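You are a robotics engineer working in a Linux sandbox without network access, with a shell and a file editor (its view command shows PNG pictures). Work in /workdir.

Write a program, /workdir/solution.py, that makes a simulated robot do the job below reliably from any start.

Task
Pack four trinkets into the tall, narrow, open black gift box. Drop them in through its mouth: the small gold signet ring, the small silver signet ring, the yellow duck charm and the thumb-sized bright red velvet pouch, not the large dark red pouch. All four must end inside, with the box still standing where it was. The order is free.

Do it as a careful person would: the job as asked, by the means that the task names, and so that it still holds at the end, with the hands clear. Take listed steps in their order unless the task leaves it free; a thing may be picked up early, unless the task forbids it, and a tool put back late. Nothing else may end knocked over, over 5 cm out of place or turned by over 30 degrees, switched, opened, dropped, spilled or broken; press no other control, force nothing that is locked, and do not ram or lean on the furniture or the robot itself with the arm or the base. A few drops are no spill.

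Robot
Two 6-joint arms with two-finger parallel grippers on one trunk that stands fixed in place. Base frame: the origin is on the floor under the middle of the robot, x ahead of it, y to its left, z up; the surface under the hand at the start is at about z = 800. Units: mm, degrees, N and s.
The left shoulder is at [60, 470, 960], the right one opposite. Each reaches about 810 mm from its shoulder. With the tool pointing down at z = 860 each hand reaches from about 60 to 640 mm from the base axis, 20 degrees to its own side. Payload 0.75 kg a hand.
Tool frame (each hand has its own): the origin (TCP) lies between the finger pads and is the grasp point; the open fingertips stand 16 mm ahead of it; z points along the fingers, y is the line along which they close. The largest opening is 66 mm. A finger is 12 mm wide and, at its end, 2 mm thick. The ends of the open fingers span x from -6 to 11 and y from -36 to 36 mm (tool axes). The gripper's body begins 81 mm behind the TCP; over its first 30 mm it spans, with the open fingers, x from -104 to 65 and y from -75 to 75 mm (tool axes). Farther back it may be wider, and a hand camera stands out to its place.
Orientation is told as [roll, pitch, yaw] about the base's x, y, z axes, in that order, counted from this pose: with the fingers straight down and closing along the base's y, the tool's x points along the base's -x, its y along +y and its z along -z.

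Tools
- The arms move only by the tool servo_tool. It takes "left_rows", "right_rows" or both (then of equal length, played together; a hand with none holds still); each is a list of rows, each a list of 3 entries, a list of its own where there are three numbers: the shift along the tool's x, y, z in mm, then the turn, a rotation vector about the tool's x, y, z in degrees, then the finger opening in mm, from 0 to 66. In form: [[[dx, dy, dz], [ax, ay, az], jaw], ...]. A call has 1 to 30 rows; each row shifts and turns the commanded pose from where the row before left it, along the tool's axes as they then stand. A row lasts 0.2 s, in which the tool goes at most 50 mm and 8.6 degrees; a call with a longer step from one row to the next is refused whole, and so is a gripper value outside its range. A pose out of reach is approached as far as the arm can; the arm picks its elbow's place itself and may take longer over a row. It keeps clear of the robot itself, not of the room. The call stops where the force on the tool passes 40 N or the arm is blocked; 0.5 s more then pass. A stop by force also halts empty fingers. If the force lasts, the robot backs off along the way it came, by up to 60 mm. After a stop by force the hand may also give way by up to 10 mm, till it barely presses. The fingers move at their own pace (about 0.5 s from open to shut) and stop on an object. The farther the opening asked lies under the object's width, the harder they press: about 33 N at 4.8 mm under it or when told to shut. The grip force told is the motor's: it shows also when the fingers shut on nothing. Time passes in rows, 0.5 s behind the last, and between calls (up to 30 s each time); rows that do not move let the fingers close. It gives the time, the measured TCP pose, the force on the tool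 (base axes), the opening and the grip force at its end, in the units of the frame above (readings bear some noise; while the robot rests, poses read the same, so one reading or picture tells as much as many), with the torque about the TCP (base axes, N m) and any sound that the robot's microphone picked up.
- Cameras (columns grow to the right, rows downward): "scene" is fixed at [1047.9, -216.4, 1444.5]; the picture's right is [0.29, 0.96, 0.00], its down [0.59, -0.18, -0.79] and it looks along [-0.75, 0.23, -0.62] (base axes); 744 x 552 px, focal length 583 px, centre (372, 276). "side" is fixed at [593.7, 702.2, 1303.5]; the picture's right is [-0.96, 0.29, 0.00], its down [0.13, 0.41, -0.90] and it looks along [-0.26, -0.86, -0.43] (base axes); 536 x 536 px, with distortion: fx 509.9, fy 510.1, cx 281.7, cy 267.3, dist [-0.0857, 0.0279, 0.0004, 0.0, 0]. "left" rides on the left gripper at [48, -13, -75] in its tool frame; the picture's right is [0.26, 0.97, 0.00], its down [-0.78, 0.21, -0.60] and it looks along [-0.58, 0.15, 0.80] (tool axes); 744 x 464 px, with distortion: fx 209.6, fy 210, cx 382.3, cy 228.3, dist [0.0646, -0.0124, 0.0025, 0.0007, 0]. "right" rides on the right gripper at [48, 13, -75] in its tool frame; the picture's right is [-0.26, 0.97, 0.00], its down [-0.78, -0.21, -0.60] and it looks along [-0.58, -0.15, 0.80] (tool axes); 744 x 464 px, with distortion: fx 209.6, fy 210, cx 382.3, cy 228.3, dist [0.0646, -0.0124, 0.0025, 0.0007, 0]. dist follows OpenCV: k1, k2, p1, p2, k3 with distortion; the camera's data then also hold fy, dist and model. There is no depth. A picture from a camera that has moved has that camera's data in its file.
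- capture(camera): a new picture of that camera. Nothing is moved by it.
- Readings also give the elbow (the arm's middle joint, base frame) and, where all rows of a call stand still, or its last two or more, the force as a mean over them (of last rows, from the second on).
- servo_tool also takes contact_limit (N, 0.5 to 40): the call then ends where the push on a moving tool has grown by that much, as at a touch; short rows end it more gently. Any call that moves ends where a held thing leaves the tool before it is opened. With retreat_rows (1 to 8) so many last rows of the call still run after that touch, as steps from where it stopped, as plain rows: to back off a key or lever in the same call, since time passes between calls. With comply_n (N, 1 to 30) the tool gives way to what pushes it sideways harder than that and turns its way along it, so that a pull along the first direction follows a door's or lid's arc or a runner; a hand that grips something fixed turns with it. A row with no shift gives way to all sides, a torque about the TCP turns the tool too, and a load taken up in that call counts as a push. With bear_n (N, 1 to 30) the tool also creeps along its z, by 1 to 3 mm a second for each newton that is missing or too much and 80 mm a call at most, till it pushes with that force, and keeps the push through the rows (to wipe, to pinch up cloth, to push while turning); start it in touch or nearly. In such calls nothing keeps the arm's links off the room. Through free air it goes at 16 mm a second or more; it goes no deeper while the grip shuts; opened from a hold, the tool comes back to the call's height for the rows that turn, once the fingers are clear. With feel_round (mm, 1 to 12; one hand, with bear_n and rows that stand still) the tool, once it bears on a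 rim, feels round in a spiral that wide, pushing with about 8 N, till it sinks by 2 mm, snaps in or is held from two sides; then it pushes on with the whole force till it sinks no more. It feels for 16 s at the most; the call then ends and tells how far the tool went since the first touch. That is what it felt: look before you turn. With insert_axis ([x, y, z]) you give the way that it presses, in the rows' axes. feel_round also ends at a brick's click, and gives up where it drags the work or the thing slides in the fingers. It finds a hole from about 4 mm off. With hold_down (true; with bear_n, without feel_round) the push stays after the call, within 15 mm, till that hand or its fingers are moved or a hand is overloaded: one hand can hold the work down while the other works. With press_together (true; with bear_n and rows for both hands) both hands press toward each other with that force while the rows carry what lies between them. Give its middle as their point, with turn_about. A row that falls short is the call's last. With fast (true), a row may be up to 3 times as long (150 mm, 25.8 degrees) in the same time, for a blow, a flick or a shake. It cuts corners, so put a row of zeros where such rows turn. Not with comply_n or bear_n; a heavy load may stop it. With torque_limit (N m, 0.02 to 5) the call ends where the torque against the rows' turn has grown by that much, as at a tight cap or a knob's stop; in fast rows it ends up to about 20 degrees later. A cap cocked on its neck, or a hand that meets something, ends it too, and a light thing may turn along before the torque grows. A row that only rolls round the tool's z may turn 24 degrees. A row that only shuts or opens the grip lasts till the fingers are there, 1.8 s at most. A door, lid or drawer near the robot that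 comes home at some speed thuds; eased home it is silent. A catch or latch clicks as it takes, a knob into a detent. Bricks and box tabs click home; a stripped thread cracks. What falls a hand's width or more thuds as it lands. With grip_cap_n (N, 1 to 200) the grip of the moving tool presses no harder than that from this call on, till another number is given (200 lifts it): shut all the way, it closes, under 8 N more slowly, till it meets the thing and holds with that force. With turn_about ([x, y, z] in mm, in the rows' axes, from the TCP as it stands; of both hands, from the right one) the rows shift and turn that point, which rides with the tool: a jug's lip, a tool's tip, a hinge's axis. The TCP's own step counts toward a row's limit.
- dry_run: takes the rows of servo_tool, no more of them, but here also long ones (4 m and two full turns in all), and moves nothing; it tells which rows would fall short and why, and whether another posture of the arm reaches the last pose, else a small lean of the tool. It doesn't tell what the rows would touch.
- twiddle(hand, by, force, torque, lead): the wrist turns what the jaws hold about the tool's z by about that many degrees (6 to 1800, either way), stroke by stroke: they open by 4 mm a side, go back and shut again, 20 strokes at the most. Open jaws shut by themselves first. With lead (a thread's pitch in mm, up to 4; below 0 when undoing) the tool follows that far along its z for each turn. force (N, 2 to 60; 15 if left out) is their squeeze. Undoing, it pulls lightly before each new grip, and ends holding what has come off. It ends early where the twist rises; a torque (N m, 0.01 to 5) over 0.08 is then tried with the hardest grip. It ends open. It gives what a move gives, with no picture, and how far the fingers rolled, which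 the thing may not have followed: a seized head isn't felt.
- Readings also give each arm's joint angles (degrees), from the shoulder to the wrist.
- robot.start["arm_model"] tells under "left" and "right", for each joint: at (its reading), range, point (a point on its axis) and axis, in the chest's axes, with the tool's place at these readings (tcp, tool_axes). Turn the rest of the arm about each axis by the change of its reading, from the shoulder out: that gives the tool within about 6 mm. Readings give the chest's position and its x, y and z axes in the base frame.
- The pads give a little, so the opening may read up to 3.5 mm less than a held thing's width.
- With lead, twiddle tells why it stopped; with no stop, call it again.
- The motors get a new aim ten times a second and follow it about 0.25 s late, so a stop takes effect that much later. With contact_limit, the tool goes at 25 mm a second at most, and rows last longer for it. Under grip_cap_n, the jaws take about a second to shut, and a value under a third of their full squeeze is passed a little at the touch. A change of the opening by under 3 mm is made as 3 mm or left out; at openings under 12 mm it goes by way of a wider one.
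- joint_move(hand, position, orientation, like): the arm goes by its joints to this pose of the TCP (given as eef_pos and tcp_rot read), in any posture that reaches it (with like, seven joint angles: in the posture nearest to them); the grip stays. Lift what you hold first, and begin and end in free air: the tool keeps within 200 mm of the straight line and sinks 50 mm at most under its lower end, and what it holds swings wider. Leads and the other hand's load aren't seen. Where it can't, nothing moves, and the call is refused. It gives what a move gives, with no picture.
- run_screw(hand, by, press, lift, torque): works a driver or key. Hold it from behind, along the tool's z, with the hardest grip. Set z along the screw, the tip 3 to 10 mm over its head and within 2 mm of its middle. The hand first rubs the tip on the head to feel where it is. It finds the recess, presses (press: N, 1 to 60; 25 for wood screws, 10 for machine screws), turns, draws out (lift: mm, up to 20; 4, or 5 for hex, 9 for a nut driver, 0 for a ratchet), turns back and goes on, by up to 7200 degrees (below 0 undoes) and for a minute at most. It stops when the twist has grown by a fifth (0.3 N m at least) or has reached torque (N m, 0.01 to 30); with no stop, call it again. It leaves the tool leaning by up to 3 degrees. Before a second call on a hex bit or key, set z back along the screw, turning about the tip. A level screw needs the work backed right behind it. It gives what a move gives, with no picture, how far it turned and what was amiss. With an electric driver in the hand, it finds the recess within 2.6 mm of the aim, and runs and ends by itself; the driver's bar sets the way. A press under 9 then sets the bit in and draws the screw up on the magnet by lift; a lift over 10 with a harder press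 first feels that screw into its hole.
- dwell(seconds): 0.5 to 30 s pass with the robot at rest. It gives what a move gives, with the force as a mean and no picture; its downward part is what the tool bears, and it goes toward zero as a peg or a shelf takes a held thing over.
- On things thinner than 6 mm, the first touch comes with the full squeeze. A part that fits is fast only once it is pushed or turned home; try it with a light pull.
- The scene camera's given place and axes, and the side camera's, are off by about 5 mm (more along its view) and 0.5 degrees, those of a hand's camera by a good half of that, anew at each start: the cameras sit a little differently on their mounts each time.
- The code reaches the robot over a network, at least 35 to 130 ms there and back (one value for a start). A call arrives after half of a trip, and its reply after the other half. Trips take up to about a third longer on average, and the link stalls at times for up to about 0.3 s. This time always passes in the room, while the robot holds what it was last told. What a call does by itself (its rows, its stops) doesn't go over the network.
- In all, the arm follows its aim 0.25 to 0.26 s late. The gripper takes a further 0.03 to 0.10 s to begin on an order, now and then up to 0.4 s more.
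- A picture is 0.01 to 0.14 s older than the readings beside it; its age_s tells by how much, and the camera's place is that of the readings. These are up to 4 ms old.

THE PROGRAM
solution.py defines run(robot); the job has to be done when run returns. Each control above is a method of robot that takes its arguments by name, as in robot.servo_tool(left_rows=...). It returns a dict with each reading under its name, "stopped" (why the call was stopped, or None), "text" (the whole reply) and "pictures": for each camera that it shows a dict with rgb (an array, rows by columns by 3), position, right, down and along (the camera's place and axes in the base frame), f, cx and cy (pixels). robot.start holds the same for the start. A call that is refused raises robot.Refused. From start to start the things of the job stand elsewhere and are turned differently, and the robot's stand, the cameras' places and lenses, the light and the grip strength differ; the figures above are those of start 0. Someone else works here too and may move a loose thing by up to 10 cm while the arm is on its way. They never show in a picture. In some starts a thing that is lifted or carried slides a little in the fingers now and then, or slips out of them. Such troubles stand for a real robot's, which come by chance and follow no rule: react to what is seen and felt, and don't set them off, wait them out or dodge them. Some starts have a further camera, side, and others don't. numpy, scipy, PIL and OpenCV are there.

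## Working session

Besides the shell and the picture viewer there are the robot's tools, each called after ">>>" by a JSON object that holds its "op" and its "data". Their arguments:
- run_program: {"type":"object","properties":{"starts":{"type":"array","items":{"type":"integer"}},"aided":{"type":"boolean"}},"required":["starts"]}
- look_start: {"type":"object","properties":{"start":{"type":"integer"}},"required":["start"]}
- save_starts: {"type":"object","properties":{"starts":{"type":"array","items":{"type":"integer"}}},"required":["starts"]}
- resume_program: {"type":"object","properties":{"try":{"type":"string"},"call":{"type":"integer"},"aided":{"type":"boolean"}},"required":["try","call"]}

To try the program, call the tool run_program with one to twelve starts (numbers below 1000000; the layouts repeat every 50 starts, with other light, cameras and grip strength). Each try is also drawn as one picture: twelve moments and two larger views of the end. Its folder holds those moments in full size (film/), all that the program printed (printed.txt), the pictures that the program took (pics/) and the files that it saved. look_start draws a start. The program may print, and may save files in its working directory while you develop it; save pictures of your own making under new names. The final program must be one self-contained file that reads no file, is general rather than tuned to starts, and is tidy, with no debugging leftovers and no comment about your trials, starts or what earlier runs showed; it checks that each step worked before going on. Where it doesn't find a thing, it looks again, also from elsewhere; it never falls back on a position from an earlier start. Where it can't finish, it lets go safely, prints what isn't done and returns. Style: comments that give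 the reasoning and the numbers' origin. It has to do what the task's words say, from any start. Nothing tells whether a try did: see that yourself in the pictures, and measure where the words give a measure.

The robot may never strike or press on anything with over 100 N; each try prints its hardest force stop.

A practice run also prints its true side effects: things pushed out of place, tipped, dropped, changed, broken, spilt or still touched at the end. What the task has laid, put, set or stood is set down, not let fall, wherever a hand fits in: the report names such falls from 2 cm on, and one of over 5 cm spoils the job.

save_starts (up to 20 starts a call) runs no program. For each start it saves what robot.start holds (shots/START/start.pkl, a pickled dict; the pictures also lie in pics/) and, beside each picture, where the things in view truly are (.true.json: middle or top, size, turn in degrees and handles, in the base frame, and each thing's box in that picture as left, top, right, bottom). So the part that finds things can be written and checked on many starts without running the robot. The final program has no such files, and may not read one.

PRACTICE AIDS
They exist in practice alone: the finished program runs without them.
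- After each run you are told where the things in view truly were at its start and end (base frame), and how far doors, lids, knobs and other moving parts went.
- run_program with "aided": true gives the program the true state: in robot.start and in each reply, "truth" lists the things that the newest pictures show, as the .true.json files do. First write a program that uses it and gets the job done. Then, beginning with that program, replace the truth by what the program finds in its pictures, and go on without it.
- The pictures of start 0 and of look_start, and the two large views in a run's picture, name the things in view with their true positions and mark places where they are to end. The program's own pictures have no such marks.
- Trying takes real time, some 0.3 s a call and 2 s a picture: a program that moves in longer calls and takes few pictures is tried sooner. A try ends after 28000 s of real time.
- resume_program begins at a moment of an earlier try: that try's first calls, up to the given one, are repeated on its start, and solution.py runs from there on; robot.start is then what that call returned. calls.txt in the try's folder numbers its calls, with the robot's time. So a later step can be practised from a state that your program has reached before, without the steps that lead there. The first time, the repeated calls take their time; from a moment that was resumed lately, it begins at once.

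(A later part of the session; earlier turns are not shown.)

```bash
cd /workdir && ls -la . parts tools runs && cat parts/p1_geo.py
```

```text
.:
total 44
drwxr-xr-x  9 agent agent 4096 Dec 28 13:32 .
drwxr-xr-x 22 root  root  4096 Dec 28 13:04 ..
drwxr-xr-x  2 agent agent 4096 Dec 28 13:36 parts
drwxr-xr-x  2 agent agent 4096 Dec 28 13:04 pics
drwxr-xr-x  8 agent agent 4096 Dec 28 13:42 runs
drwxr-xr-x 42 agent agent 4096 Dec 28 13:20 shots
-rw-r--r--  1 agent agent 7266 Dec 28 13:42 solution.py
drwxr-xr-x  3 agent agent 4096 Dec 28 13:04 start0
drwxr-xr-x  2 agent agent 4096 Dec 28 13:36 tools
drwxr-xr-x  2 agent agent 4096 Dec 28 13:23 view

parts:
total 32
drwxr-xr-x 2 agent agent  4096 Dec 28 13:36 .
drwxr-xr-x 9 agent agent  4096 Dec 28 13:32 ..
-rw-r--r-- 1 agent agent  3613 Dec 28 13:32 p1_geo.py
-rw-r--r-- 1 agent agent 12903 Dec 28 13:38 p2_view.py
-rw-r--r-- 1 agent agent  2207 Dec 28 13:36 p3_kin.py

runs:
total 32
drwxr-xr-x 8 agent agent 4096 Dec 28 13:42 .
drwxr-xr-x 9 agent agent 4096 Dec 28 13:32 ..
drwxr-xr-x 4 agent agent 4096 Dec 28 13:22 003_start0
drwxr-xr-x 4 agent agent 4096 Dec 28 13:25 004_start35
drwxr-xr-x 4 agent agent 4096 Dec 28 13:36 005_start0
drwxr-xr-x 4 agent agent 4096 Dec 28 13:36 005_start26
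drwxr-xr-x 4 agent agent 4096 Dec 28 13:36 005_start9
drwxr-xr-x 4 agent agent 4096 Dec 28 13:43 006_start1

tools:
total 52
drwxr-xr-x 2 agent agent 4096 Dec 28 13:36 .
drwxr-xr-x 9 agent agent 4096 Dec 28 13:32 ..
-rw-r--r-- 1 agent agent  385 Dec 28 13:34 asm.py
-rw-r--r-- 1 agent agent 2658 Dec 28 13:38 calib_fit.py
-rw-r--r-- 1 agent agent 3339 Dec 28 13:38 calib_obs.py
-rw-r--r-- 1 agent agent  756 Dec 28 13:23 crops.py
-rw-r--r-- 1 agent agent  812 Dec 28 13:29 data.py
-rw-r--r-- 1 agent agent 3512 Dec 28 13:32 fit_fingers.py
-rw-r--r-- 1 agent agent 1375 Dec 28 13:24 kin.py
-rw-r--r-- 1 agent agent  943 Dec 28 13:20 ls_truth.py
-rw-r--r-- 1 agent agent 2160 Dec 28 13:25 probe_head.py
-rw-r--r-- 1 agent agent  845 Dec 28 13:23 sheet.py
-rw-r--r-- 1 agent agent 1785 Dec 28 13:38 t_fixed.py
import itertools

import cv2
import numpy as np
from scipy import ndimage
from scipy.spatial.transform import Rotation

HANDS = ("left", "right")
UP = np.array([0.0, 0.0, 1.0])
TABLE = 800.0
ZONE = ((150.0, 790.0), (-410.0, 410.0))
BOX_HALF, BOX_HEIGHT = 30.0, 75.0
RING_RADIUS = 9.6
MIDDLE = {"ring": 3.0, "duck": 8.0, "pouch": 18.0, "box": 0.0}


def turn(vector):
    """Rotation matrix of a rotation vector in degrees."""
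    return cv2.Rodrigues(np.radians(np.asarray(vector, float)))[0]


def turn_between(first, second):
    """Rotation vector in degrees, in the axes of first, that leads to second."""
    return Rotation.from_matrix(first.T @ second).as_rotvec(degrees=True)


def unit(vectors):
    return vectors / np.linalg.norm(vectors, axis=-1, keepdims=True)


def apart(a, b):
    """Distance in the plane of the table."""
    return float(np.hypot(a[0] - b[0], a[1] - b[1]))


def in_zone(p):
    return ((p[..., 0] > ZONE[0][0]) & (p[..., 0] < ZONE[0][1])
            & (p[..., 1] > ZONE[1][0]) & (p[..., 1] < ZONE[1][1]))


def disc(radius):
    size = 2 * max(1, int(round(radius))) + 1
    return cv2.getStructuringElement(cv2.MORPH_ELLIPSE, (size, size))


class Lens:
    """A camera's inner geometry, with the ray and the solid angle of each pixel."""

    def __init__(self, picture):
        self.height, self.width = picture["rgb"].shape[:2]
        self.focal = np.array([picture["f"], picture.get("fy", picture["f"])], float)
        self.centre = np.array([picture["cx"], picture["cy"]], float)
        self.dist = np.zeros(5)
        told = np.ravel(picture.get("dist", []))[:5]
        self.dist[:len(told)] = told
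        pixels = np.dstack(np.meshgrid(np.arange(self.width), np.arange(self.height)))
        flat = (pixels - self.centre) / self.focal
        ideal = flat.copy()
        for _ in range(12):
            ideal += flat - self.distort(ideal)
        self.rays = unit(np.dstack([ideal, np.ones(ideal.shape[:2])]))
        self.solid = np.linalg.norm(np.cross(np.gradient(self.rays, axis=0),
                                             np.gradient(self.rays, axis=1)), axis=2)
        self.widest = 1.1 * np.linalg.norm(ideal, axis=2).max()

    def distort(self, ideal):
        k1, k2, p1, p2, k3 = self.dist
        x, y = ideal[..., 0], ideal[..., 1]
        rr = x * x + y * y
        gain = 1 + rr * (k1 + rr * (k2 + rr * k3))
        return np.stack([x * gain + 2 * p1 * x * y + p2 * (rr + 2 * x * x),
                         y * gain + 2 * p2 * x * y + p1 * (rr + 2 * y * y)], -1)

    def pixel(self, points):
        """Pixels of points in the camera's axes; what lies out of view stays out of it."""
        ideal = points[..., :2] / np.maximum(points[..., 2:], 1e-3)
        spread = np.linalg.norm(ideal, axis=-1, keepdims=True)
        ideal = ideal * np.minimum(1.0, self.widest / np.maximum(spread, 1e-9))
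        return self.distort(ideal) * self.focal + self.centre


def sample(image, pixels, outside=0.0):
    """Bilinear look-up of a one-channel picture at any array of pixels."""
    return ndimage.map_coordinates(image, [pixels[..., 1], pixels[..., 0]], np.float32,
                                   order=1, cval=outside)


def camera_pose(picture):
    axes = np.array([picture["right"], picture["down"], picture["along"]], float).T
    return np.array(picture["position"], float), Rotation.from_matrix(axes).as_matrix()


def tool_pose(reading, hand):
    turned = Rotation.from_euler("xyz", reading[hand + "_tcp_rot"], degrees=True).as_matrix()
    return np.array(reading[hand + "_eef_pos"], float), turned @ np.diag([-1.0, 1.0, -1.0])
```

```bash
cd /workdir && cat parts/p2_view.py parts/p3_kin.py
```

```text
# ---------------------------------------------------------------- pictures

class Sighting:
    """Points of a thing (own axes), and the pixels that they were seen at along some normals."""

    def __init__(self, spot, merit, points, normals, pixels, noise):
        self.spot, self.merit = spot, merit
        self.points, self.normals, self.pixels, self.noise = points, normals, pixels, noise


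def box_points(spot, points):
    """Points given in the axes of a box at spot (x, y, z, yaw), in the base frame."""
    return points @ turn([0, 0, spot[3]]).T + spot[:3]


def finger_outline(opening, side):
    """Corners of one finger in tool axes: a 9 mm tip that widens to 57 x 26 mm, 68 mm back."""
    sections = [(16, -2, 7, 0, 2), (-24, -16, 20, 3, 20), (-40, -21, 25, 4, 26),
                (-52, -25, 33, 5, 27), (-70, -18, 26, 5, 27)]
    return np.array([[[x, side * (opening / 2 + y), z] for x in (x0, x1) for y in (y0, y1)]
                     for z, x0, x1, y0, y1 in sections], float)


class View:
    """One picture, sorted into colour classes, with the camera's best known pose."""

    def __init__(self, lens, rgb):
        self.lens = lens
        self.rgb = cv2.GaussianBlur(rgb.astype(np.float32), (0, 0), 0.7) + 1
        # Blue weighs most: gold stands out least in red.
        self.grey = self.rgb @ np.float32([0.2, 0.3, 0.5])
        self.hidden = np.zeros(self.grey.shape, bool)
        self.place = self.axes = None

    def pixel(self, points):
        return self.lens.pixel((points - self.place) @ self.axes)

    def on_level(self, rays, height):
        """Where rays in the camera's axes meet a level; rays that rise end far away."""
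        rays = rays @ self.axes.T
        return self.place + rays * (height - self.place[2]) / np.minimum(rays[..., 2:], -1e-3)

    def scale(self, point):
        """Pixels per mm at a point."""
        return self.lens.focal[0] / max(20.0, (point - self.place) @ self.axes[:, 2])

    def hide(self, pixels, margin):
        patch = np.zeros(self.grey.shape, np.uint8)
        cv2.fillConvexPoly(patch, cv2.convexHull(np.int32(pixels.reshape(-1, 2))), 1)
        self.hidden |= cv2.dilate(patch, disc(margin)) > 0

    def sort_colours(self):
        """Colours count against the bench top, which takes out exposure and colour cast."""
        bench = in_zone(self.on_level(self.lens.rays, TABLE)) & ~self.hidden
        if bench.sum() < 2000:
            bench = np.ones_like(bench)
        lit = np.percentile(self.grey[bench], 85)
        toned = np.log(self.rgb / np.median(self.rgb[bench & (self.grey > 0.6 * lit)], axis=0))
        red, yellow = toned[..., 0] - toned[..., 1], toned[..., 1] - toned[..., 2]
        self.grey = self.grey / lit
        # In these log ratios a shadow on the bench reaches 0.25, the duck and the pouch
        # about 1.1. The box has at most 0.27 of the bench's brightness, a shadow over 0.35.
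        self.bench = (self.grey > 0.3) & (abs(red - 0.08) < 0.24) & (abs(yellow - 0.08) < 0.24)
        self.black = (self.grey < 0.3) & (red < 0.5) & (yellow < 0.5)
        self.tinted = {"duck": (yellow > 0.6) & (abs(red - 0.2) < 0.3) & (self.grey > 0.1),
                       "pouch": (red > 0.6) & (yellow < 0.15) & (self.rgb[..., 0] > 0.12 * lit)}

    def share(self, mask, pixels, outside=0.0):
        return sample(mask.view(np.uint8), pixels, outside)

    def open_to_view(self, points):
        return self.share(self.hidden, self.pixel(points), 1.0) < 0.5

    def dark_edges(self, pixels, along, inside, reach):
        """Steps from dark to bright, sought across model edges: (found, normals, pixels)."""
        normals = unit(along - pixels)[:, ::-1] * [1, -1]
        normals *= np.sign(((pixels - inside) * normals).sum(1, keepdims=True))
        steps = np.arange(-reach - 3, reach + 3.01, 0.25)
        levels = sample(self.grey, pixels[:, None] + normals[:, None] * steps[:, None], np.nan)
        dark, bright = levels[:, :-24], levels[:, 24:]
        rise = np.nan_to_num(levels[:, 16:-8] - levels[:, 8:-16]) * (dark < 0.55 * bright)
        best, rows = rise.argmax(1), np.arange(len(pixels))
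        found = (rise[rows, best] > 0.08) & (best > 0) & (best < rise.shape[1] - 1)
        return found, normals, pixels + normals * steps[best + 12, None]

    # -- rings

    def rings(self, centre, span, sizes):
        """Thin circles of a ring's size on the bench, at most span from centre."""
        xs, ys = (np.arange(c - s, c + s + 1.0) for c, s in zip(centre, span))
        grid = np.stack(np.meshgrid(xs, ys, TABLE + MIDDLE["ring"], indexing="ij"), -1)[:, :, 0]
        pixels = self.pixel(grid)
        grey = sample(self.grey, pixels)
        # A median over 13 mm wipes out the band and keeps the edges of shadows.
        ground = cv2.medianBlur(np.uint8(np.clip(grey * 180, 0, 255)), 13) / np.float32(180)
        marks = np.minimum(abs(grey - ground) / np.maximum(ground, 0.25), 0.25)
        marks *= 1 - self.share(self.hidden, pixels, 1.0)
        radius = np.hypot(*np.mgrid[-20:21, -20:21])
        scores = []
        for size in sizes:
            off = abs(radius - size * RING_RADIUS)
            band, beside = off < 1.5, (off > 4) & (off < 7)
            scores.append(cv2.filter2D(marks, -1, band / band.sum() - beside / beside.sum()))
        top = np.max(scores, axis=0)
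        peaks = np.argwhere((top == cv2.dilate(top, disc(10))) & (top > 0.03))
        peaks = sorted(map(tuple, peaks), key=lambda at: -top[at])[:25]
        found = (self.ring_at(grid[at], RING_RADIUS * sizes[np.argmax([s[at] for s in scores])])
                 for at in peaks)
        return [ring for ring in found if ring]

    def ring_at(self, centre, radius):
        """Fits a circle to the band's middle line, and tests that it lies on bare bench."""
        angles = np.radians(np.arange(0, 360, 15))
        spokes = np.c_[np.cos(angles), np.sin(angles), 0 * angles]
        steps = np.linspace(0.4, 1.7, 40)
        for _ in range(3):
            pixels = self.pixel(centre + spokes[:, None] * (radius * steps)[:, None])
            levels = sample(self.grey, pixels)
            inner, outer = levels[:, :3].mean(1), levels[:, -3:].mean(1)
            ground = inner[:, None] + np.outer(outer - inner, np.linspace(0, 1, len(steps)))
            marks = (abs(levels - ground) / np.maximum(ground, 0.2))[:, 6:-10]
            bare = (self.share(self.bench & ~self.hidden, pixels[:, [0, -1]]).min(1) > 0.5)
            contrast = marks.max(1)
            good = bare & (contrast > np.maximum(0.06, 0.7 * abs(outer - inner) / (outer + 0.01)))
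            if good.sum() < 15:
                return None
            weights = np.maximum(marks - 0.4 * contrast[:, None], 1e-6)
            radii = radius * (weights @ steps[6:-10]) / weights.sum(1)
            terms, trust = np.c_[spokes[:, :2], np.ones(len(spokes))], good * 1.0
            for _ in range(4):
                fit = np.linalg.lstsq(terms * trust[:, None], radii * trust, rcond=None)[0]
                misfit = abs(terms @ fit - radii)
                trust = good / np.sqrt(1 + (misfit / 0.4) ** 2)
            centre, radius = centre + [fit[0], fit[1], 0], fit[2]
            if not 0.7 < radius / RING_RADIUS < 1.35:
                return None
        round_share = np.mean(good & (misfit < 0.13 * radius))
        if round_share < 0.55:
            return None
        pixels = self.pixel(centre + radius * spokes[::3])
        ring = Sighting(centre, round_share * min(np.median(contrast[good]), 0.25) * 4,
                        RING_RADIUS * spokes[::3], unit(pixels - self.pixel(centre)), pixels,
                        0.4 + 0.2 * self.scale(centre))
        ring.size = radius / RING_RADIUS
        return ring

    # -- duck and pouch

    def blobs(self, kind):
        """Patches of the duck's yellow or the pouch's red that have its size and lie alone."""
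        mask = cv2.morphologyEx(np.uint8(self.tinted[kind] & ~self.hidden), cv2.MORPH_CLOSE, disc(1))
        count, labels, stats, _ = cv2.connectedComponentsWithStats(mask)
        found = []
        for label in range(1, count):
            left, top, width, height, area = stats[label]
            if area < 20 or not (0 < left < self.lens.width - width and 0 < top < self.lens.height - height):
                continue
            crop = np.s_[max(top - 12, 0):top + height + 12, max(left - 12, 0):left + width + 12]
            blob = self.blob_at(kind, crop, ndimage.binary_fill_holes(labels[crop] == label))
            if blob:
                found.append(blob)
        return found

    def blob_at(self, kind, crop, patch):
        rays, solid = self.lens.rays[crop], self.lens.solid[crop]
        # The duck's body is a ball under a thin star and a bead: its thickest part is its middle.
        depth = cv2.distanceTransform(np.uint8(patch), cv2.DIST_L2, 5)
        core = patch if kind == "pouch" else depth > 0.6 * depth.max()
        ray = unit(solid[core] @ rays[core])
        spot = self.on_level(ray, TABLE + MIDDLE[kind])
        if not in_zone(spot):
            return None
        distance = np.linalg.norm(spot - self.place)
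        area = solid[patch].sum() * distance ** 2
        spread, _ = np.linalg.eigh(np.cov(rays[patch].T * distance, aweights=solid[patch]))
        breadth, length = 4 * np.sqrt(np.maximum(spread[1:], 1e-6))
        fringe = (cv2.dilate(np.uint8(patch), disc(6)) > cv2.dilate(np.uint8(patch), disc(3)))
        alone = np.mean(self.bench[crop][fringe & ~self.hidden[crop]]) if (fringe & ~self.hidden[crop]).any() else 0
        least, most, longest = {"duck": (90, 480, 48), "pouch": (330, 1500, 58)}[kind]
        fullness = area / (np.pi / 4 * breadth * length)
        if not (least < area < most and length < min(longest, 3 * breadth) and alone > 0.4 and fullness > 0.65):
            return None
        pixel = self.lens.pixel(ray)
        cut = (fringe & self.hidden[crop]).sum() / fringe.sum()
        blob = Sighting(spot, alone * min(fullness, 1.0), np.zeros((2, 3)), np.eye(2), np.array([pixel, pixel]),
                        0.5 + (1.2 + 15 * cut) * self.scale(spot))
        blob.area, blob.breadth, blob.length, blob.cut = area, breadth, length, cut
        return blob

    # -- box

    def box(self, centre, span, yaws):
        """The 60 x 60 x 75 mm block whose inside is black and whose outline borders the bench."""
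        frame = np.array([p for p in itertools.product((-1, 0, 1), repeat=3) if np.abs(p).sum() > 1])
        half = np.array([BOX_HALF, BOX_HALF, BOX_HEIGHT / 2])
        xs, ys = (np.arange(c - s, c + s + 1.0, 4.0) for c, s in zip(centre, span))
        middles = np.stack(np.meshgrid(xs, ys, TABLE + half[2]), -1).reshape(-1, 3)
        black, bench = self.black & ~self.hidden, self.bench & ~self.hidden
        near = cv2.dilate(np.uint8(black), disc(25 * self.scale(np.r_[centre[:2], TABLE + BOX_HEIGHT]))) > 0
        middles = middles[self.share(near, self.pixel(middles)) > 0.5]
        if not len(middles):
            return None
        merit, spot = 0.0, None
        for yaw in yaws:
            inner, outer = (self.pixel(middles[:, None] + (frame * (half + grow)) @ turn([0, 0, yaw]).T)
                            for grow in (-6, 6))
            seen = 1 - self.share(self.hidden, inner, 1.0)
            filled = (self.share(black, inner).sum(1) + 1) / (seen.sum(1) + 2)
            # Of the 20 points of the larger frame about 11 lie outside the outline.
            merits = filled ** 3 * np.minimum(self.share(bench, outer).sum(1) / 11, 1.2) * (seen.sum(1) > 12)
            if merits.max() > merit:
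                merit, spot = merits.max(), np.r_[middles[merits.argmax(), :2], TABLE, yaw]
        return self.box_at(spot, merit) if merit > 0.3 else None

    def box_at(self, spot, merit):
        """The outline's edges: those between a face that looks at the camera and one that doesn't."""
        half = np.array([BOX_HALF, BOX_HALF, BOX_HEIGHT / 2])
        eye = (self.place - spot[:3]) @ turn([0, 0, spot[3]]) - half * UP
        points, along = [], []
        for edge in itertools.product((-1, 0, 1), repeat=3):
            edge = np.array(edge)
            if np.abs(edge).sum() == 2 and (edge * eye > half).sum() == 1:
                for part in np.linspace(-0.75, 0.75, 6):
                    points.append((edge + part * (edge == 0) + UP) * half)
                    along.append(points[-1] + 0.1 * (edge == 0))
        points, middle = np.array(points), spot[:3] + half * UP
        found, normals, pixels = self.dark_edges(
            self.pixel(box_points(spot, points)), self.pixel(box_points(spot, np.array(along))),
            self.pixel(middle), 2 + 7 * self.scale(middle))
        found &= self.share(self.hidden, pixels, 1.0) < 0.5
        if found.sum() < 10:
            return None
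        return Sighting(spot, merit, points[found], normals[found], pixels[found], 1.0)


# ---------------------------------------------------------------- kinematics

class Linkage:
    """One arm as waist, shoulder, elbow, forearm roll, wrist and tool roll, in degrees.

    All six at zero stand the arm straight up; shoulder, elbow and wrist bend it outward.
    """

    def __init__(self, start, hand):
        model = start["arm_model"][hand]
        points = np.array(model["point"], float)
        self.shoulder = start["chest position"] + points[1] @ np.array(start["chest axes"])
        self.upper = np.linalg.norm(points[3] - points[1])
        self.fore = np.linalg.norm(points[5] - points[3])
        self.hand = np.linalg.norm(model["tcp"] - points[5])

    def pose(self, joints):
        waist, shoulder, elbow, roll, wrist, spin = joints
        upper = turn([0, 0, waist]) @ turn([0, shoulder, 0])
        fore = upper @ turn([0, elbow, 0])
        axes = fore @ turn([0, 0, roll]) @ turn([0, wrist, 0]) @ turn([0, 0, spin])
        return self.shoulder + self.upper * upper[:, 2] + self.fore * fore[:, 2] + self.hand * axes[:, 2], axes

    def reach(self, place, axes):
        """Distance of the wrist from the shoulder."""
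        return np.linalg.norm(place - self.hand * axes[:, 2] - self.shoulder)

    def joints(self, place, axes):
        """The elbow-up posture for a pose; beyond reach, the stretched one."""
        to_wrist = place - self.hand * axes[:, 2] - self.shoulder
        level = np.hypot(to_wrist[0], to_wrist[1])
        bend = (to_wrist @ to_wrist - self.upper ** 2 - self.fore ** 2) / (2 * self.upper * self.fore)
        elbow = np.arccos(np.clip(bend, -1, 1))
        shoulder = np.arctan2(level, to_wrist[2]) - np.arctan2(
            self.fore * np.sin(elbow), self.upper + self.fore * np.cos(elbow))
        waist, shoulder, elbow = np.degrees([np.arctan2(to_wrist[1], to_wrist[0]), shoulder, elbow])
        rest = (turn([0, 0, waist]) @ turn([0, shoulder + elbow, 0])).T @ axes
        roll, wrist, spin = np.degrees([np.arctan2(rest[1, 2], rest[0, 2]), np.arccos(np.clip(rest[2, 2], -1, 1)),
                                        np.arctan2(rest[2, 1], -rest[2, 0])])
        return np.array([waist, shoulder, elbow, roll, wrist, spin])
```

```bash
cd /workdir && cat solution.py; head -c 7000 runs/006_start1/printed.txt
```

```text
import itertools

import cv2
import numpy as np
from scipy import ndimage
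from scipy.spatial.transform import Rotation

HANDS = ("left", "right")
UP = np.array([0.0, 0.0, 1.0])
TABLE = 800.0
ZONE = ((150.0, 790.0), (-410.0, 410.0))
BOX_HALF, BOX_HEIGHT = 30.0, 75.0
RING_RADIUS = 9.6
MIDDLE = {"ring": 3.0, "duck": 8.0, "pouch": 18.0, "box": 0.0}


def turn(vector):
    """Rotation matrix of a rotation vector in degrees."""
    return cv2.Rodrigues(np.radians(np.asarray(vector, float)))[0]


def turn_between(first, second):
    """Rotation vector in degrees, in the axes of first, that leads to second."""
    return Rotation.from_matrix(first.T @ second).as_rotvec(degrees=True)


def unit(vectors):
    return vectors / np.linalg.norm(vectors, axis=-1, keepdims=True)


def apart(a, b):
    """Distance in the plane of the table."""
    return float(np.hypot(a[0] - b[0], a[1] - b[1]))


def in_zone(p):
    return ((p[..., 0] > ZONE[0][0]) & (p[..., 0] < ZONE[0][1])
            & (p[..., 1] > ZONE[1][0]) & (p[..., 1] < ZONE[1][1]))


def disc(radius):
    size = 2 * max(1, int(round(radius))) + 1
    return cv2.getStructuringElement(cv2.MORPH_ELLIPSE, (size, size))


class Lens:
    """A camera's inner geometry, with the ray and the solid angle of each pixel."""

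    def __init__(self, picture):
        self.height, self.width = picture["rgb"].shape[:2]
        self.focal = np.array([picture["f"], picture.get("fy", picture["f"])], float)
        self.centre = np.array([picture["cx"], picture["cy"]], float)
        self.dist = np.zeros(5)
        told = np.ravel(picture.get("dist", []))[:5]
        self.dist[:len(told)] = told
        pixels = np.dstack(np.meshgrid(np.arange(self.width), np.arange(self.height)))
        flat = (pixels - self.centre) / self.focal
        ideal = flat.copy()
        for _ in range(12):
            ideal += flat - self.distort(ideal)
        self.rays = unit(np.dstack([ideal, np.ones(ideal.shape[:2])]))
        self.solid = np.linalg.norm(np.cross(np.gradient(self.rays, axis=0),
                                             np.gradient(self.rays, axis=1)), axis=2)
        self.widest = 1.1 * np.linalg.norm(ideal, axis=2).max()

    def distort(self, ideal):
        k1, k2, p1, p2, k3 = self.dist
        x, y = ideal[..., 0], ideal[..., 1]
        rr = x * x + y * y
        gain = 1 + rr * (k1 + rr * (k2 + rr * k3))
        return np.stack([x * gain + 2 * p1 * x * y + p2 * (rr + 2 * x * x),
                         y * gain + 2 * p2 * x * y + p1 * (rr + 2 * y * y)], -1)

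    def pixel(self, points):
        """Pixels of points in the camera's axes; what lies out of view stays out of it."""
        ideal = points[..., :2] / np.maximum(points[..., 2:], 1e-3)
        spread = np.linalg.norm(ideal, axis=-1, keepdims=True)
        ideal = ideal * np.minimum(1.0, self.widest / np.maximum(spread, 1e-9))
        return self.distort(ideal) * self.focal + self.centre


def sample(image, pixels, outside=0.0):
    """Bilinear look-up of a one-channel picture at any array of pixels."""
    return ndimage.map_coordinates(image, [pixels[..., 1], pixels[..., 0]], np.float32,
                                   order=1, cval=outside)


def camera_pose(picture):
    axes = np.array([picture["right"], picture["down"], picture["along"]], float).T
    return np.array(picture["position"], float), Rotation.from_matrix(axes).as_matrix()


def tool_pose(reading, hand):
    turned = Rotation.from_euler("xyz", reading[hand + "_tcp_rot"], degrees=True).as_matrix()
    return np.array(reading[hand + "_eef_pos"], float), turned @ np.diag([-1.0, 1.0, -1.0])


# ---------------------------------------------------------------- kinematics

class Linkage:
    """One arm as waist, shoulder, elbow, forearm roll, wrist and tool roll, in degrees.

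    All six at zero stand the arm straight up; shoulder, elbow and wrist bend it outward.
    """

    def __init__(self, start, hand):
        model = start["arm_model"][hand]
        points = np.array(model["point"], float)
        self.shoulder = start["chest position"] + points[1] @ np.array(start["chest axes"])
        self.upper = np.linalg.norm(points[3] - points[1])
        self.fore = np.linalg.norm(points[5] - points[3])
        self.hand = np.linalg.norm(model["tcp"] - points[5])

    def pose(self, joints):
        waist, shoulder, elbow, roll, wrist, spin = joints
        upper = turn([0, 0, waist]) @ turn([0, shoulder, 0])
        fore = upper @ turn([0, elbow, 0])
        axes = fore @ turn([0, 0, roll]) @ turn([0, wrist, 0]) @ turn([0, 0, spin])
        return self.shoulder + self.upper * upper[:, 2] + self.fore * fore[:, 2] + self.hand * axes[:, 2], axes

    def reach(self, place, axes):
        """Distance of the wrist from the shoulder."""
        return np.linalg.norm(place - self.hand * axes[:, 2] - self.shoulder)

    def joints(self, place, axes):
        """The elbow-up posture for a pose; beyond reach, the stretched one."""
        to_wrist = place - self.hand * axes[:, 2] - self.shoulder
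        level = np.hypot(to_wrist[0], to_wrist[1])
        bend = (to_wrist @ to_wrist - self.upper ** 2 - self.fore ** 2) / (2 * self.upper * self.fore)
        elbow = np.arccos(np.clip(bend, -1, 1))
        shoulder = np.arctan2(level, to_wrist[2]) - np.arctan2(
            self.fore * np.sin(elbow), self.upper + self.fore * np.cos(elbow))
        waist, shoulder, elbow = np.degrees([np.arctan2(to_wrist[1], to_wrist[0]), shoulder, elbow])
        rest = (turn([0, 0, waist]) @ turn([0, shoulder + elbow, 0])).T @ axes
        roll, wrist, spin = np.degrees([np.arctan2(rest[1, 2], rest[0, 2]), np.arccos(np.clip(rest[2, 2], -1, 1)),
                                        np.arctan2(rest[2, 1], -rest[2, 0])])
        return np.array([waist, shoulder, elbow, roll, wrist, spin])

def run(robot):
    np.set_printoptions(precision=2,suppress=True,linewidth=200)
    st=robot.start; h='right'; K=Linkage(st,h)
    r=robot.dry_run(right_rows=[[[0,0,10],[0,0,0],66]]); print(r['text'])
    r=robot.joint_move(hand=h,position=[420,-250,980],orientation=[0,0,30]); print([l for l in r['text'].split('\n') if not l.startswith(('left','chest'))])
    R=turn([0,0,30])@np.diag([-1.,1,-1]); aim=K.joints(np.array([420,-250,980.]),R)
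    q=K.joints(*tool_pose(r,h)); print('after joint_move c-q',aim-q, q, r[h+'_joint angles'])
    def to(new,n=2,still=1,tag=''):
        nonlocal aim,q
        rows=[];p,R=K.pose(aim)
        for a in np.linspace(aim,new,n+1)[1:]:
            p1,R1=K.pose(a); rows.append([(R.T@(p1-p)).tolist(),turn_between(R,R1).tolist(),40]); p,R=p1,R1
        r=robot.servo_tool(right_rows=rows+[[[0,0,0],[0,0,0],40]]*still)
        q1=K.joints(*tool_pose(r,h)); print(tag,'dc',new-aim,'dq',q1-q,'c-q',new-q1); aim=new; q=q1
    to(K.joints(np.array([480,-230,900.]),R),6,tag='far')
    for j,steps in((0,[.3,.3,.3,-.3,-.3,-.3]),(4,[.8,.8,.8,-.8,-.8,-.8]),(2,[.7,.7,.7,-.7,-.7,-.7,-.7]),(1,[.6,.6,.6,-.8,-.8,-.8,-.8,-.8,.8,.8,.8,.8])):
        for s in steps: to(aim+s*np.eye(6)[j],1,tag='j%d'%j)
    r=robot.dwell(seconds=5); q1=K.joints(*tool_pose(r,h)); print('dwell',q1-q); q=q1
    p,R=K.pose(aim)
    for i in range(5): to(K.joints(p-[0,0,10*(i+1)],R),2,tag='down')
    to(K.joints(p+[0,0,60],R),6,tag='up')
every row is in reach
['clock: 1.6', 'right_eef_pos: [419.0, -248.8, 978.8]', 'right_tcp_rot: [-0.2, 0.3, 29.7]', 'right_wrist_force: [1.7, 2.3, 6.4]', 'right_ft_torque: [-0.17, 0.35, -0.06]', 'right_opening: 65.9', 'right_gripper_force: 0.1', 'right_joint angles: [31.7, 13.7, 0.0, 87.6, -0.1, 79.1, 2.0]', 'right_elbow: [170.0, -402.0, 1237.0]']
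after joint_move c-q [-0.3  -0.2   0.06  0.19 -0.16 -0.64] [31.73 24.9  76.41 -0.19 78.99  2.06] [31.7, 13.7, 0.0, 87.6, -0.1, 79.1, 2.0]
far dc [-1.68 15.81 -8.96  0.   -6.85 -1.68] dq [-1.81 15.77 -7.97  0.09 -6.91 -1.92] c-q [-0.17 -0.16 -0.94  0.1  -0.1  -0.4 ]
j0 dc [0.3 0.  0.  0.  0.  0. ] dq [ 0.02  0.28 -0.48 -0.   -0.   -0.18] c-q [ 0.11 -0.44 -0.46  0.11 -0.1  -0.22]
j0 dc [0.3 0.  0.  0.  0.  0. ] dq [ 0.23  0.01 -0.03  0.    0.03  0.03] c-q [ 0.18 -0.45 -0.43  0.11 -0.12 -0.25]
j0 dc [0.3 0.  0.  0.  0.  0. ] dq [ 0.31  0.02  0.03 -0.   -0.05 -0.09] c-q [ 0.17 -0.47 -0.46  0.11 -0.07 -0.16]
j0 dc [-0.3  0.   0.   0.   0.   0. ] dq [ 0.01  0.01 -0.02 -0.    0.01 -0.09] c-q [-0.14 -0.48 -0.45  0.11 -0.08 -0.07]
j0 dc [-0.3  0.   0.   0.   0.   0. ] dq [-0.35  0.   -0.02 -0.    0.02 -0.05] c-q [-0.09 -0.48 -0.42  0.11 -0.1  -0.02]
j0 dc [-0.3  0.   0.   0.   0.   0. ] dq [-0.26  0.03 -0.04 -0.    0.   -0.06] c-q [-0.13 -0.51 -0.39  0.11 -0.1   0.03]
j4 dc [0.  0.  0.  0.  0.8 0. ] dq [-0.02 -0.03  0.1  -0.   -0.06 -0.02] c-q [-0.11 -0.48 -0.48  0.11  0.76  0.06]
j4 dc [0.  0.  0.  0.  0.8 0. ] dq [ 0.02  0.04 -0.01 -0.01  1.07  0.02] c-q [-0.13 -0.52 -0.47  0.12  0.49  0.04]
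j4 dc [0.  0.  0.  0.  0.8 0. ] dq [-0.02  0.   -0.01 -0.01  1.01 -0.02] c-q [-0.11 -0.52 -0.46  0.12  0.28  0.06]
j4 dc [ 0.   0.   0.   0.  -0.8  0. ] dq [-0.    0.05 -0.05  0.   -0.29 -0.  ] c-q [-0.1  -0.57 -0.4   0.12 -0.22  0.06]
j4 dc [ 0.   0.   0.   0.  -0.8  0. ] dq [ 0.04 -0.01  0.01  0.01 -0.8   0.14] c-q [-0.15 -0.57 -0.41  0.11 -0.22 -0.08]
j4 dc [ 0.   0.   0.   0.  -0.8  0. ] dq [-0.04  0.01 -0.06  0.11 -0.75 -0.07] c-q [-0.11 -0.58 -0.35  0.01 -0.27 -0.01]
j2 dc [0.  0.  0.7 0.  0.  0. ] dq [-0.01 -0.05  0.43 -0.   -0.28 -0.01] c-q [-0.1  -0.53 -0.09  0.01  0.01  0.  ]
j2 dc [0.  0.  0.7 0.  0.  0. ] dq [-0.01  0.06  0.17 -0.    0.07 -0.01] c-q [-0.08 -0.58  0.44  0.01 -0.06  0.01]
j2 dc [0.  0.  0.7 0.  0.  0. ] dq [ 0.03 -0.03  0.86 -0.   -0.03  0.03] c-q [-0.11 -0.56  0.28  0.01 -0.03 -0.01]
j2 dc [ 0.   0.  -0.7  0.   0.   0. ] dq [-0.01  0.01  0.04 -0.   -0.05 -0.01] c-q [-0.1  -0.57 -0.46  0.01  0.03 -0.  ]
j2 dc [ 0.   0.  -0.7  0.   0.   0. ] dq [-0.1   0.08 -0.96  0.    0.17 -0.11] c-q [ 0.   -0.65 -0.2   0.01 -0.14  0.1 ]
j2 dc [ 0.   0.  -0.7  0.   0.   0. ] dq [-0.03  0.06 -0.63  0.11  0.08  0.04] c-q [ 0.03 -0.71 -0.27 -0.1  -0.22  0.06]
j2 dc [ 0.   0.  -0.7  0.   0.   0. ] dq [ 0.01  0.02 -0.36 -0.21 -0.26 -0.03] c-q [ 0.02 -0.73 -0.61  0.11  0.04  0.09]
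j1 dc [0.  0.6 0.  0.  0.  0. ] dq [ 0.01  0.17  0.05 -0.11 -0.02  0.05] c-q [ 0.01 -0.3  -0.66  0.22  0.06  0.05]
j1 dc [0.  0.6 0.  0.  0.  0. ] dq [ 0.01  0.51 -0.11 -0.    0.11  0.01] c-q [-0.   -0.21 -0.55  0.22 -0.05  0.03]
j1 dc [0.  0.6 0.  0.  0.  0. ] dq [ 0.01  0.89 -0.18 -0.    0.09  0.01] c-q [-0.01 -0.49 -0.37  0.22 -0.14  0.02]
j1 dc [ 0.  -0.8  0.   0.   0.   0. ] dq [-0.03  0.02 -0.09  0.1   0.07 -0.06] c-q [ 0.01 -1.31 -0.28  0.12 -0.21  0.08]
j1 dc [ 0.  -0.8  0.   0.   0.   0. ] dq [ 0.02 -0.04  0.05  0.11 -0.11 -0.02] c-q [-0.   -2.06 -0.33  0.01 -0.1   0.09]
j1 dc [ 0.  -0.8  0.   0.   0.   0. ] dq [-0.02 -0.14 -0.06 -0.11  0.1   0.01] c-q [ 0.02 -2.72 -0.27  0.12 -0.21  0.08]
j1 dc [ 0.  -0.8  0.   0.   0.   0. ] dq [-0.01 -1.01 -0.01  0.01  0.03 -0.01] c-q [ 0.03 -2.51 -0.26  0.11 -0.23  0.09]
j1 dc [ 0.  -0.8  0.   0.   0.   0. ] dq [ 0.02 -0.95 -0.01  0.11 -0.04 -0.01] c-q [ 0.   -2.36 -0.24 -0.   -0.19  0.1 ]
j1 dc [0.  0.8 0.  0.  0.  0. ] dq [-0.01 -0.01 -0.04  0.11 -0.05 -0.04] c-q [ 0.02 -1.55 -0.21 -0.11 -0.14  0.15]
j1 dc [0.  0.8 0.  0.  0.  0. ] dq [ 0.   -0.01 -0.02 -0.    0.03  0.  ] c-q [ 0.02 -0.74 -0.19 -0.11 -0.18  0.15]
j1 dc [0.  0.8 0.  0.  0.  0. ] dq [-0.01  0.33  0.02 -0.   -0.05 -0.01] c-q [ 0.02 -0.27 -0.21 -0.1  -0.13  0.16]
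j1 dc [0.  0.8 0.  0.  0.  0. ] dq [-0.03  0.74  0.01 -0.01 -0.05 -0.03] c-q [ 0.05 -0.2  -0.22 -0.1  -0.08  0.19]
dwell [-0.02  0.06  0.14  0.   -0.1   0.08]
down dc [ 0.    0.66  0.88  0.   -1.54  0.  ] dq [-0.03  0.5   0.77  0.   -1.58 -0.03] c-q [ 0.11 -0.1  -0.26 -0.1   0.06  0.14]
down dc [ 0.    0.71  0.81  0.   -1.52 -0.  ] dq [ 0.    0.72  0.79  0.   -1.51 -0.  ] c-q [ 0.11 -0.11 -0.25 -0.1   0.05  0.14]
down dc [ 0.    0.76  0.73  0.   -1.49 -0.  ] dq [ 0.05  0.87  0.68 -0.11 -1.55  0.09] c-q [ 0.06 -0.22 -0.19  0.    0.11  0.05]
down dc [ 0.    0.8   0.66  0.   -1.47  0.  ] dq [ 0.01  0.73  0.73  0.   -1.46  0.01] c-q [ 0.05 -0.15 -0.25  0.    0.11  0.05]
down dc [ 0.    0.84  0.6   0.   -1.44 -0.  ] dq [-0.05  0.88  0.55 -0.   -1.33 -0.05] c-q [ 0.1  -0.19 -0.21  0.    0.    0.1 ]
up dc [  0.    -6.69 -10.59  -0.    17.28  -0.  ] dq [ 0.09 -4.54 -9.61  0.09 16.65 -0.03] c-q [ 0.01 -2.35 -1.19 -0.08  0.63  0.13]
```

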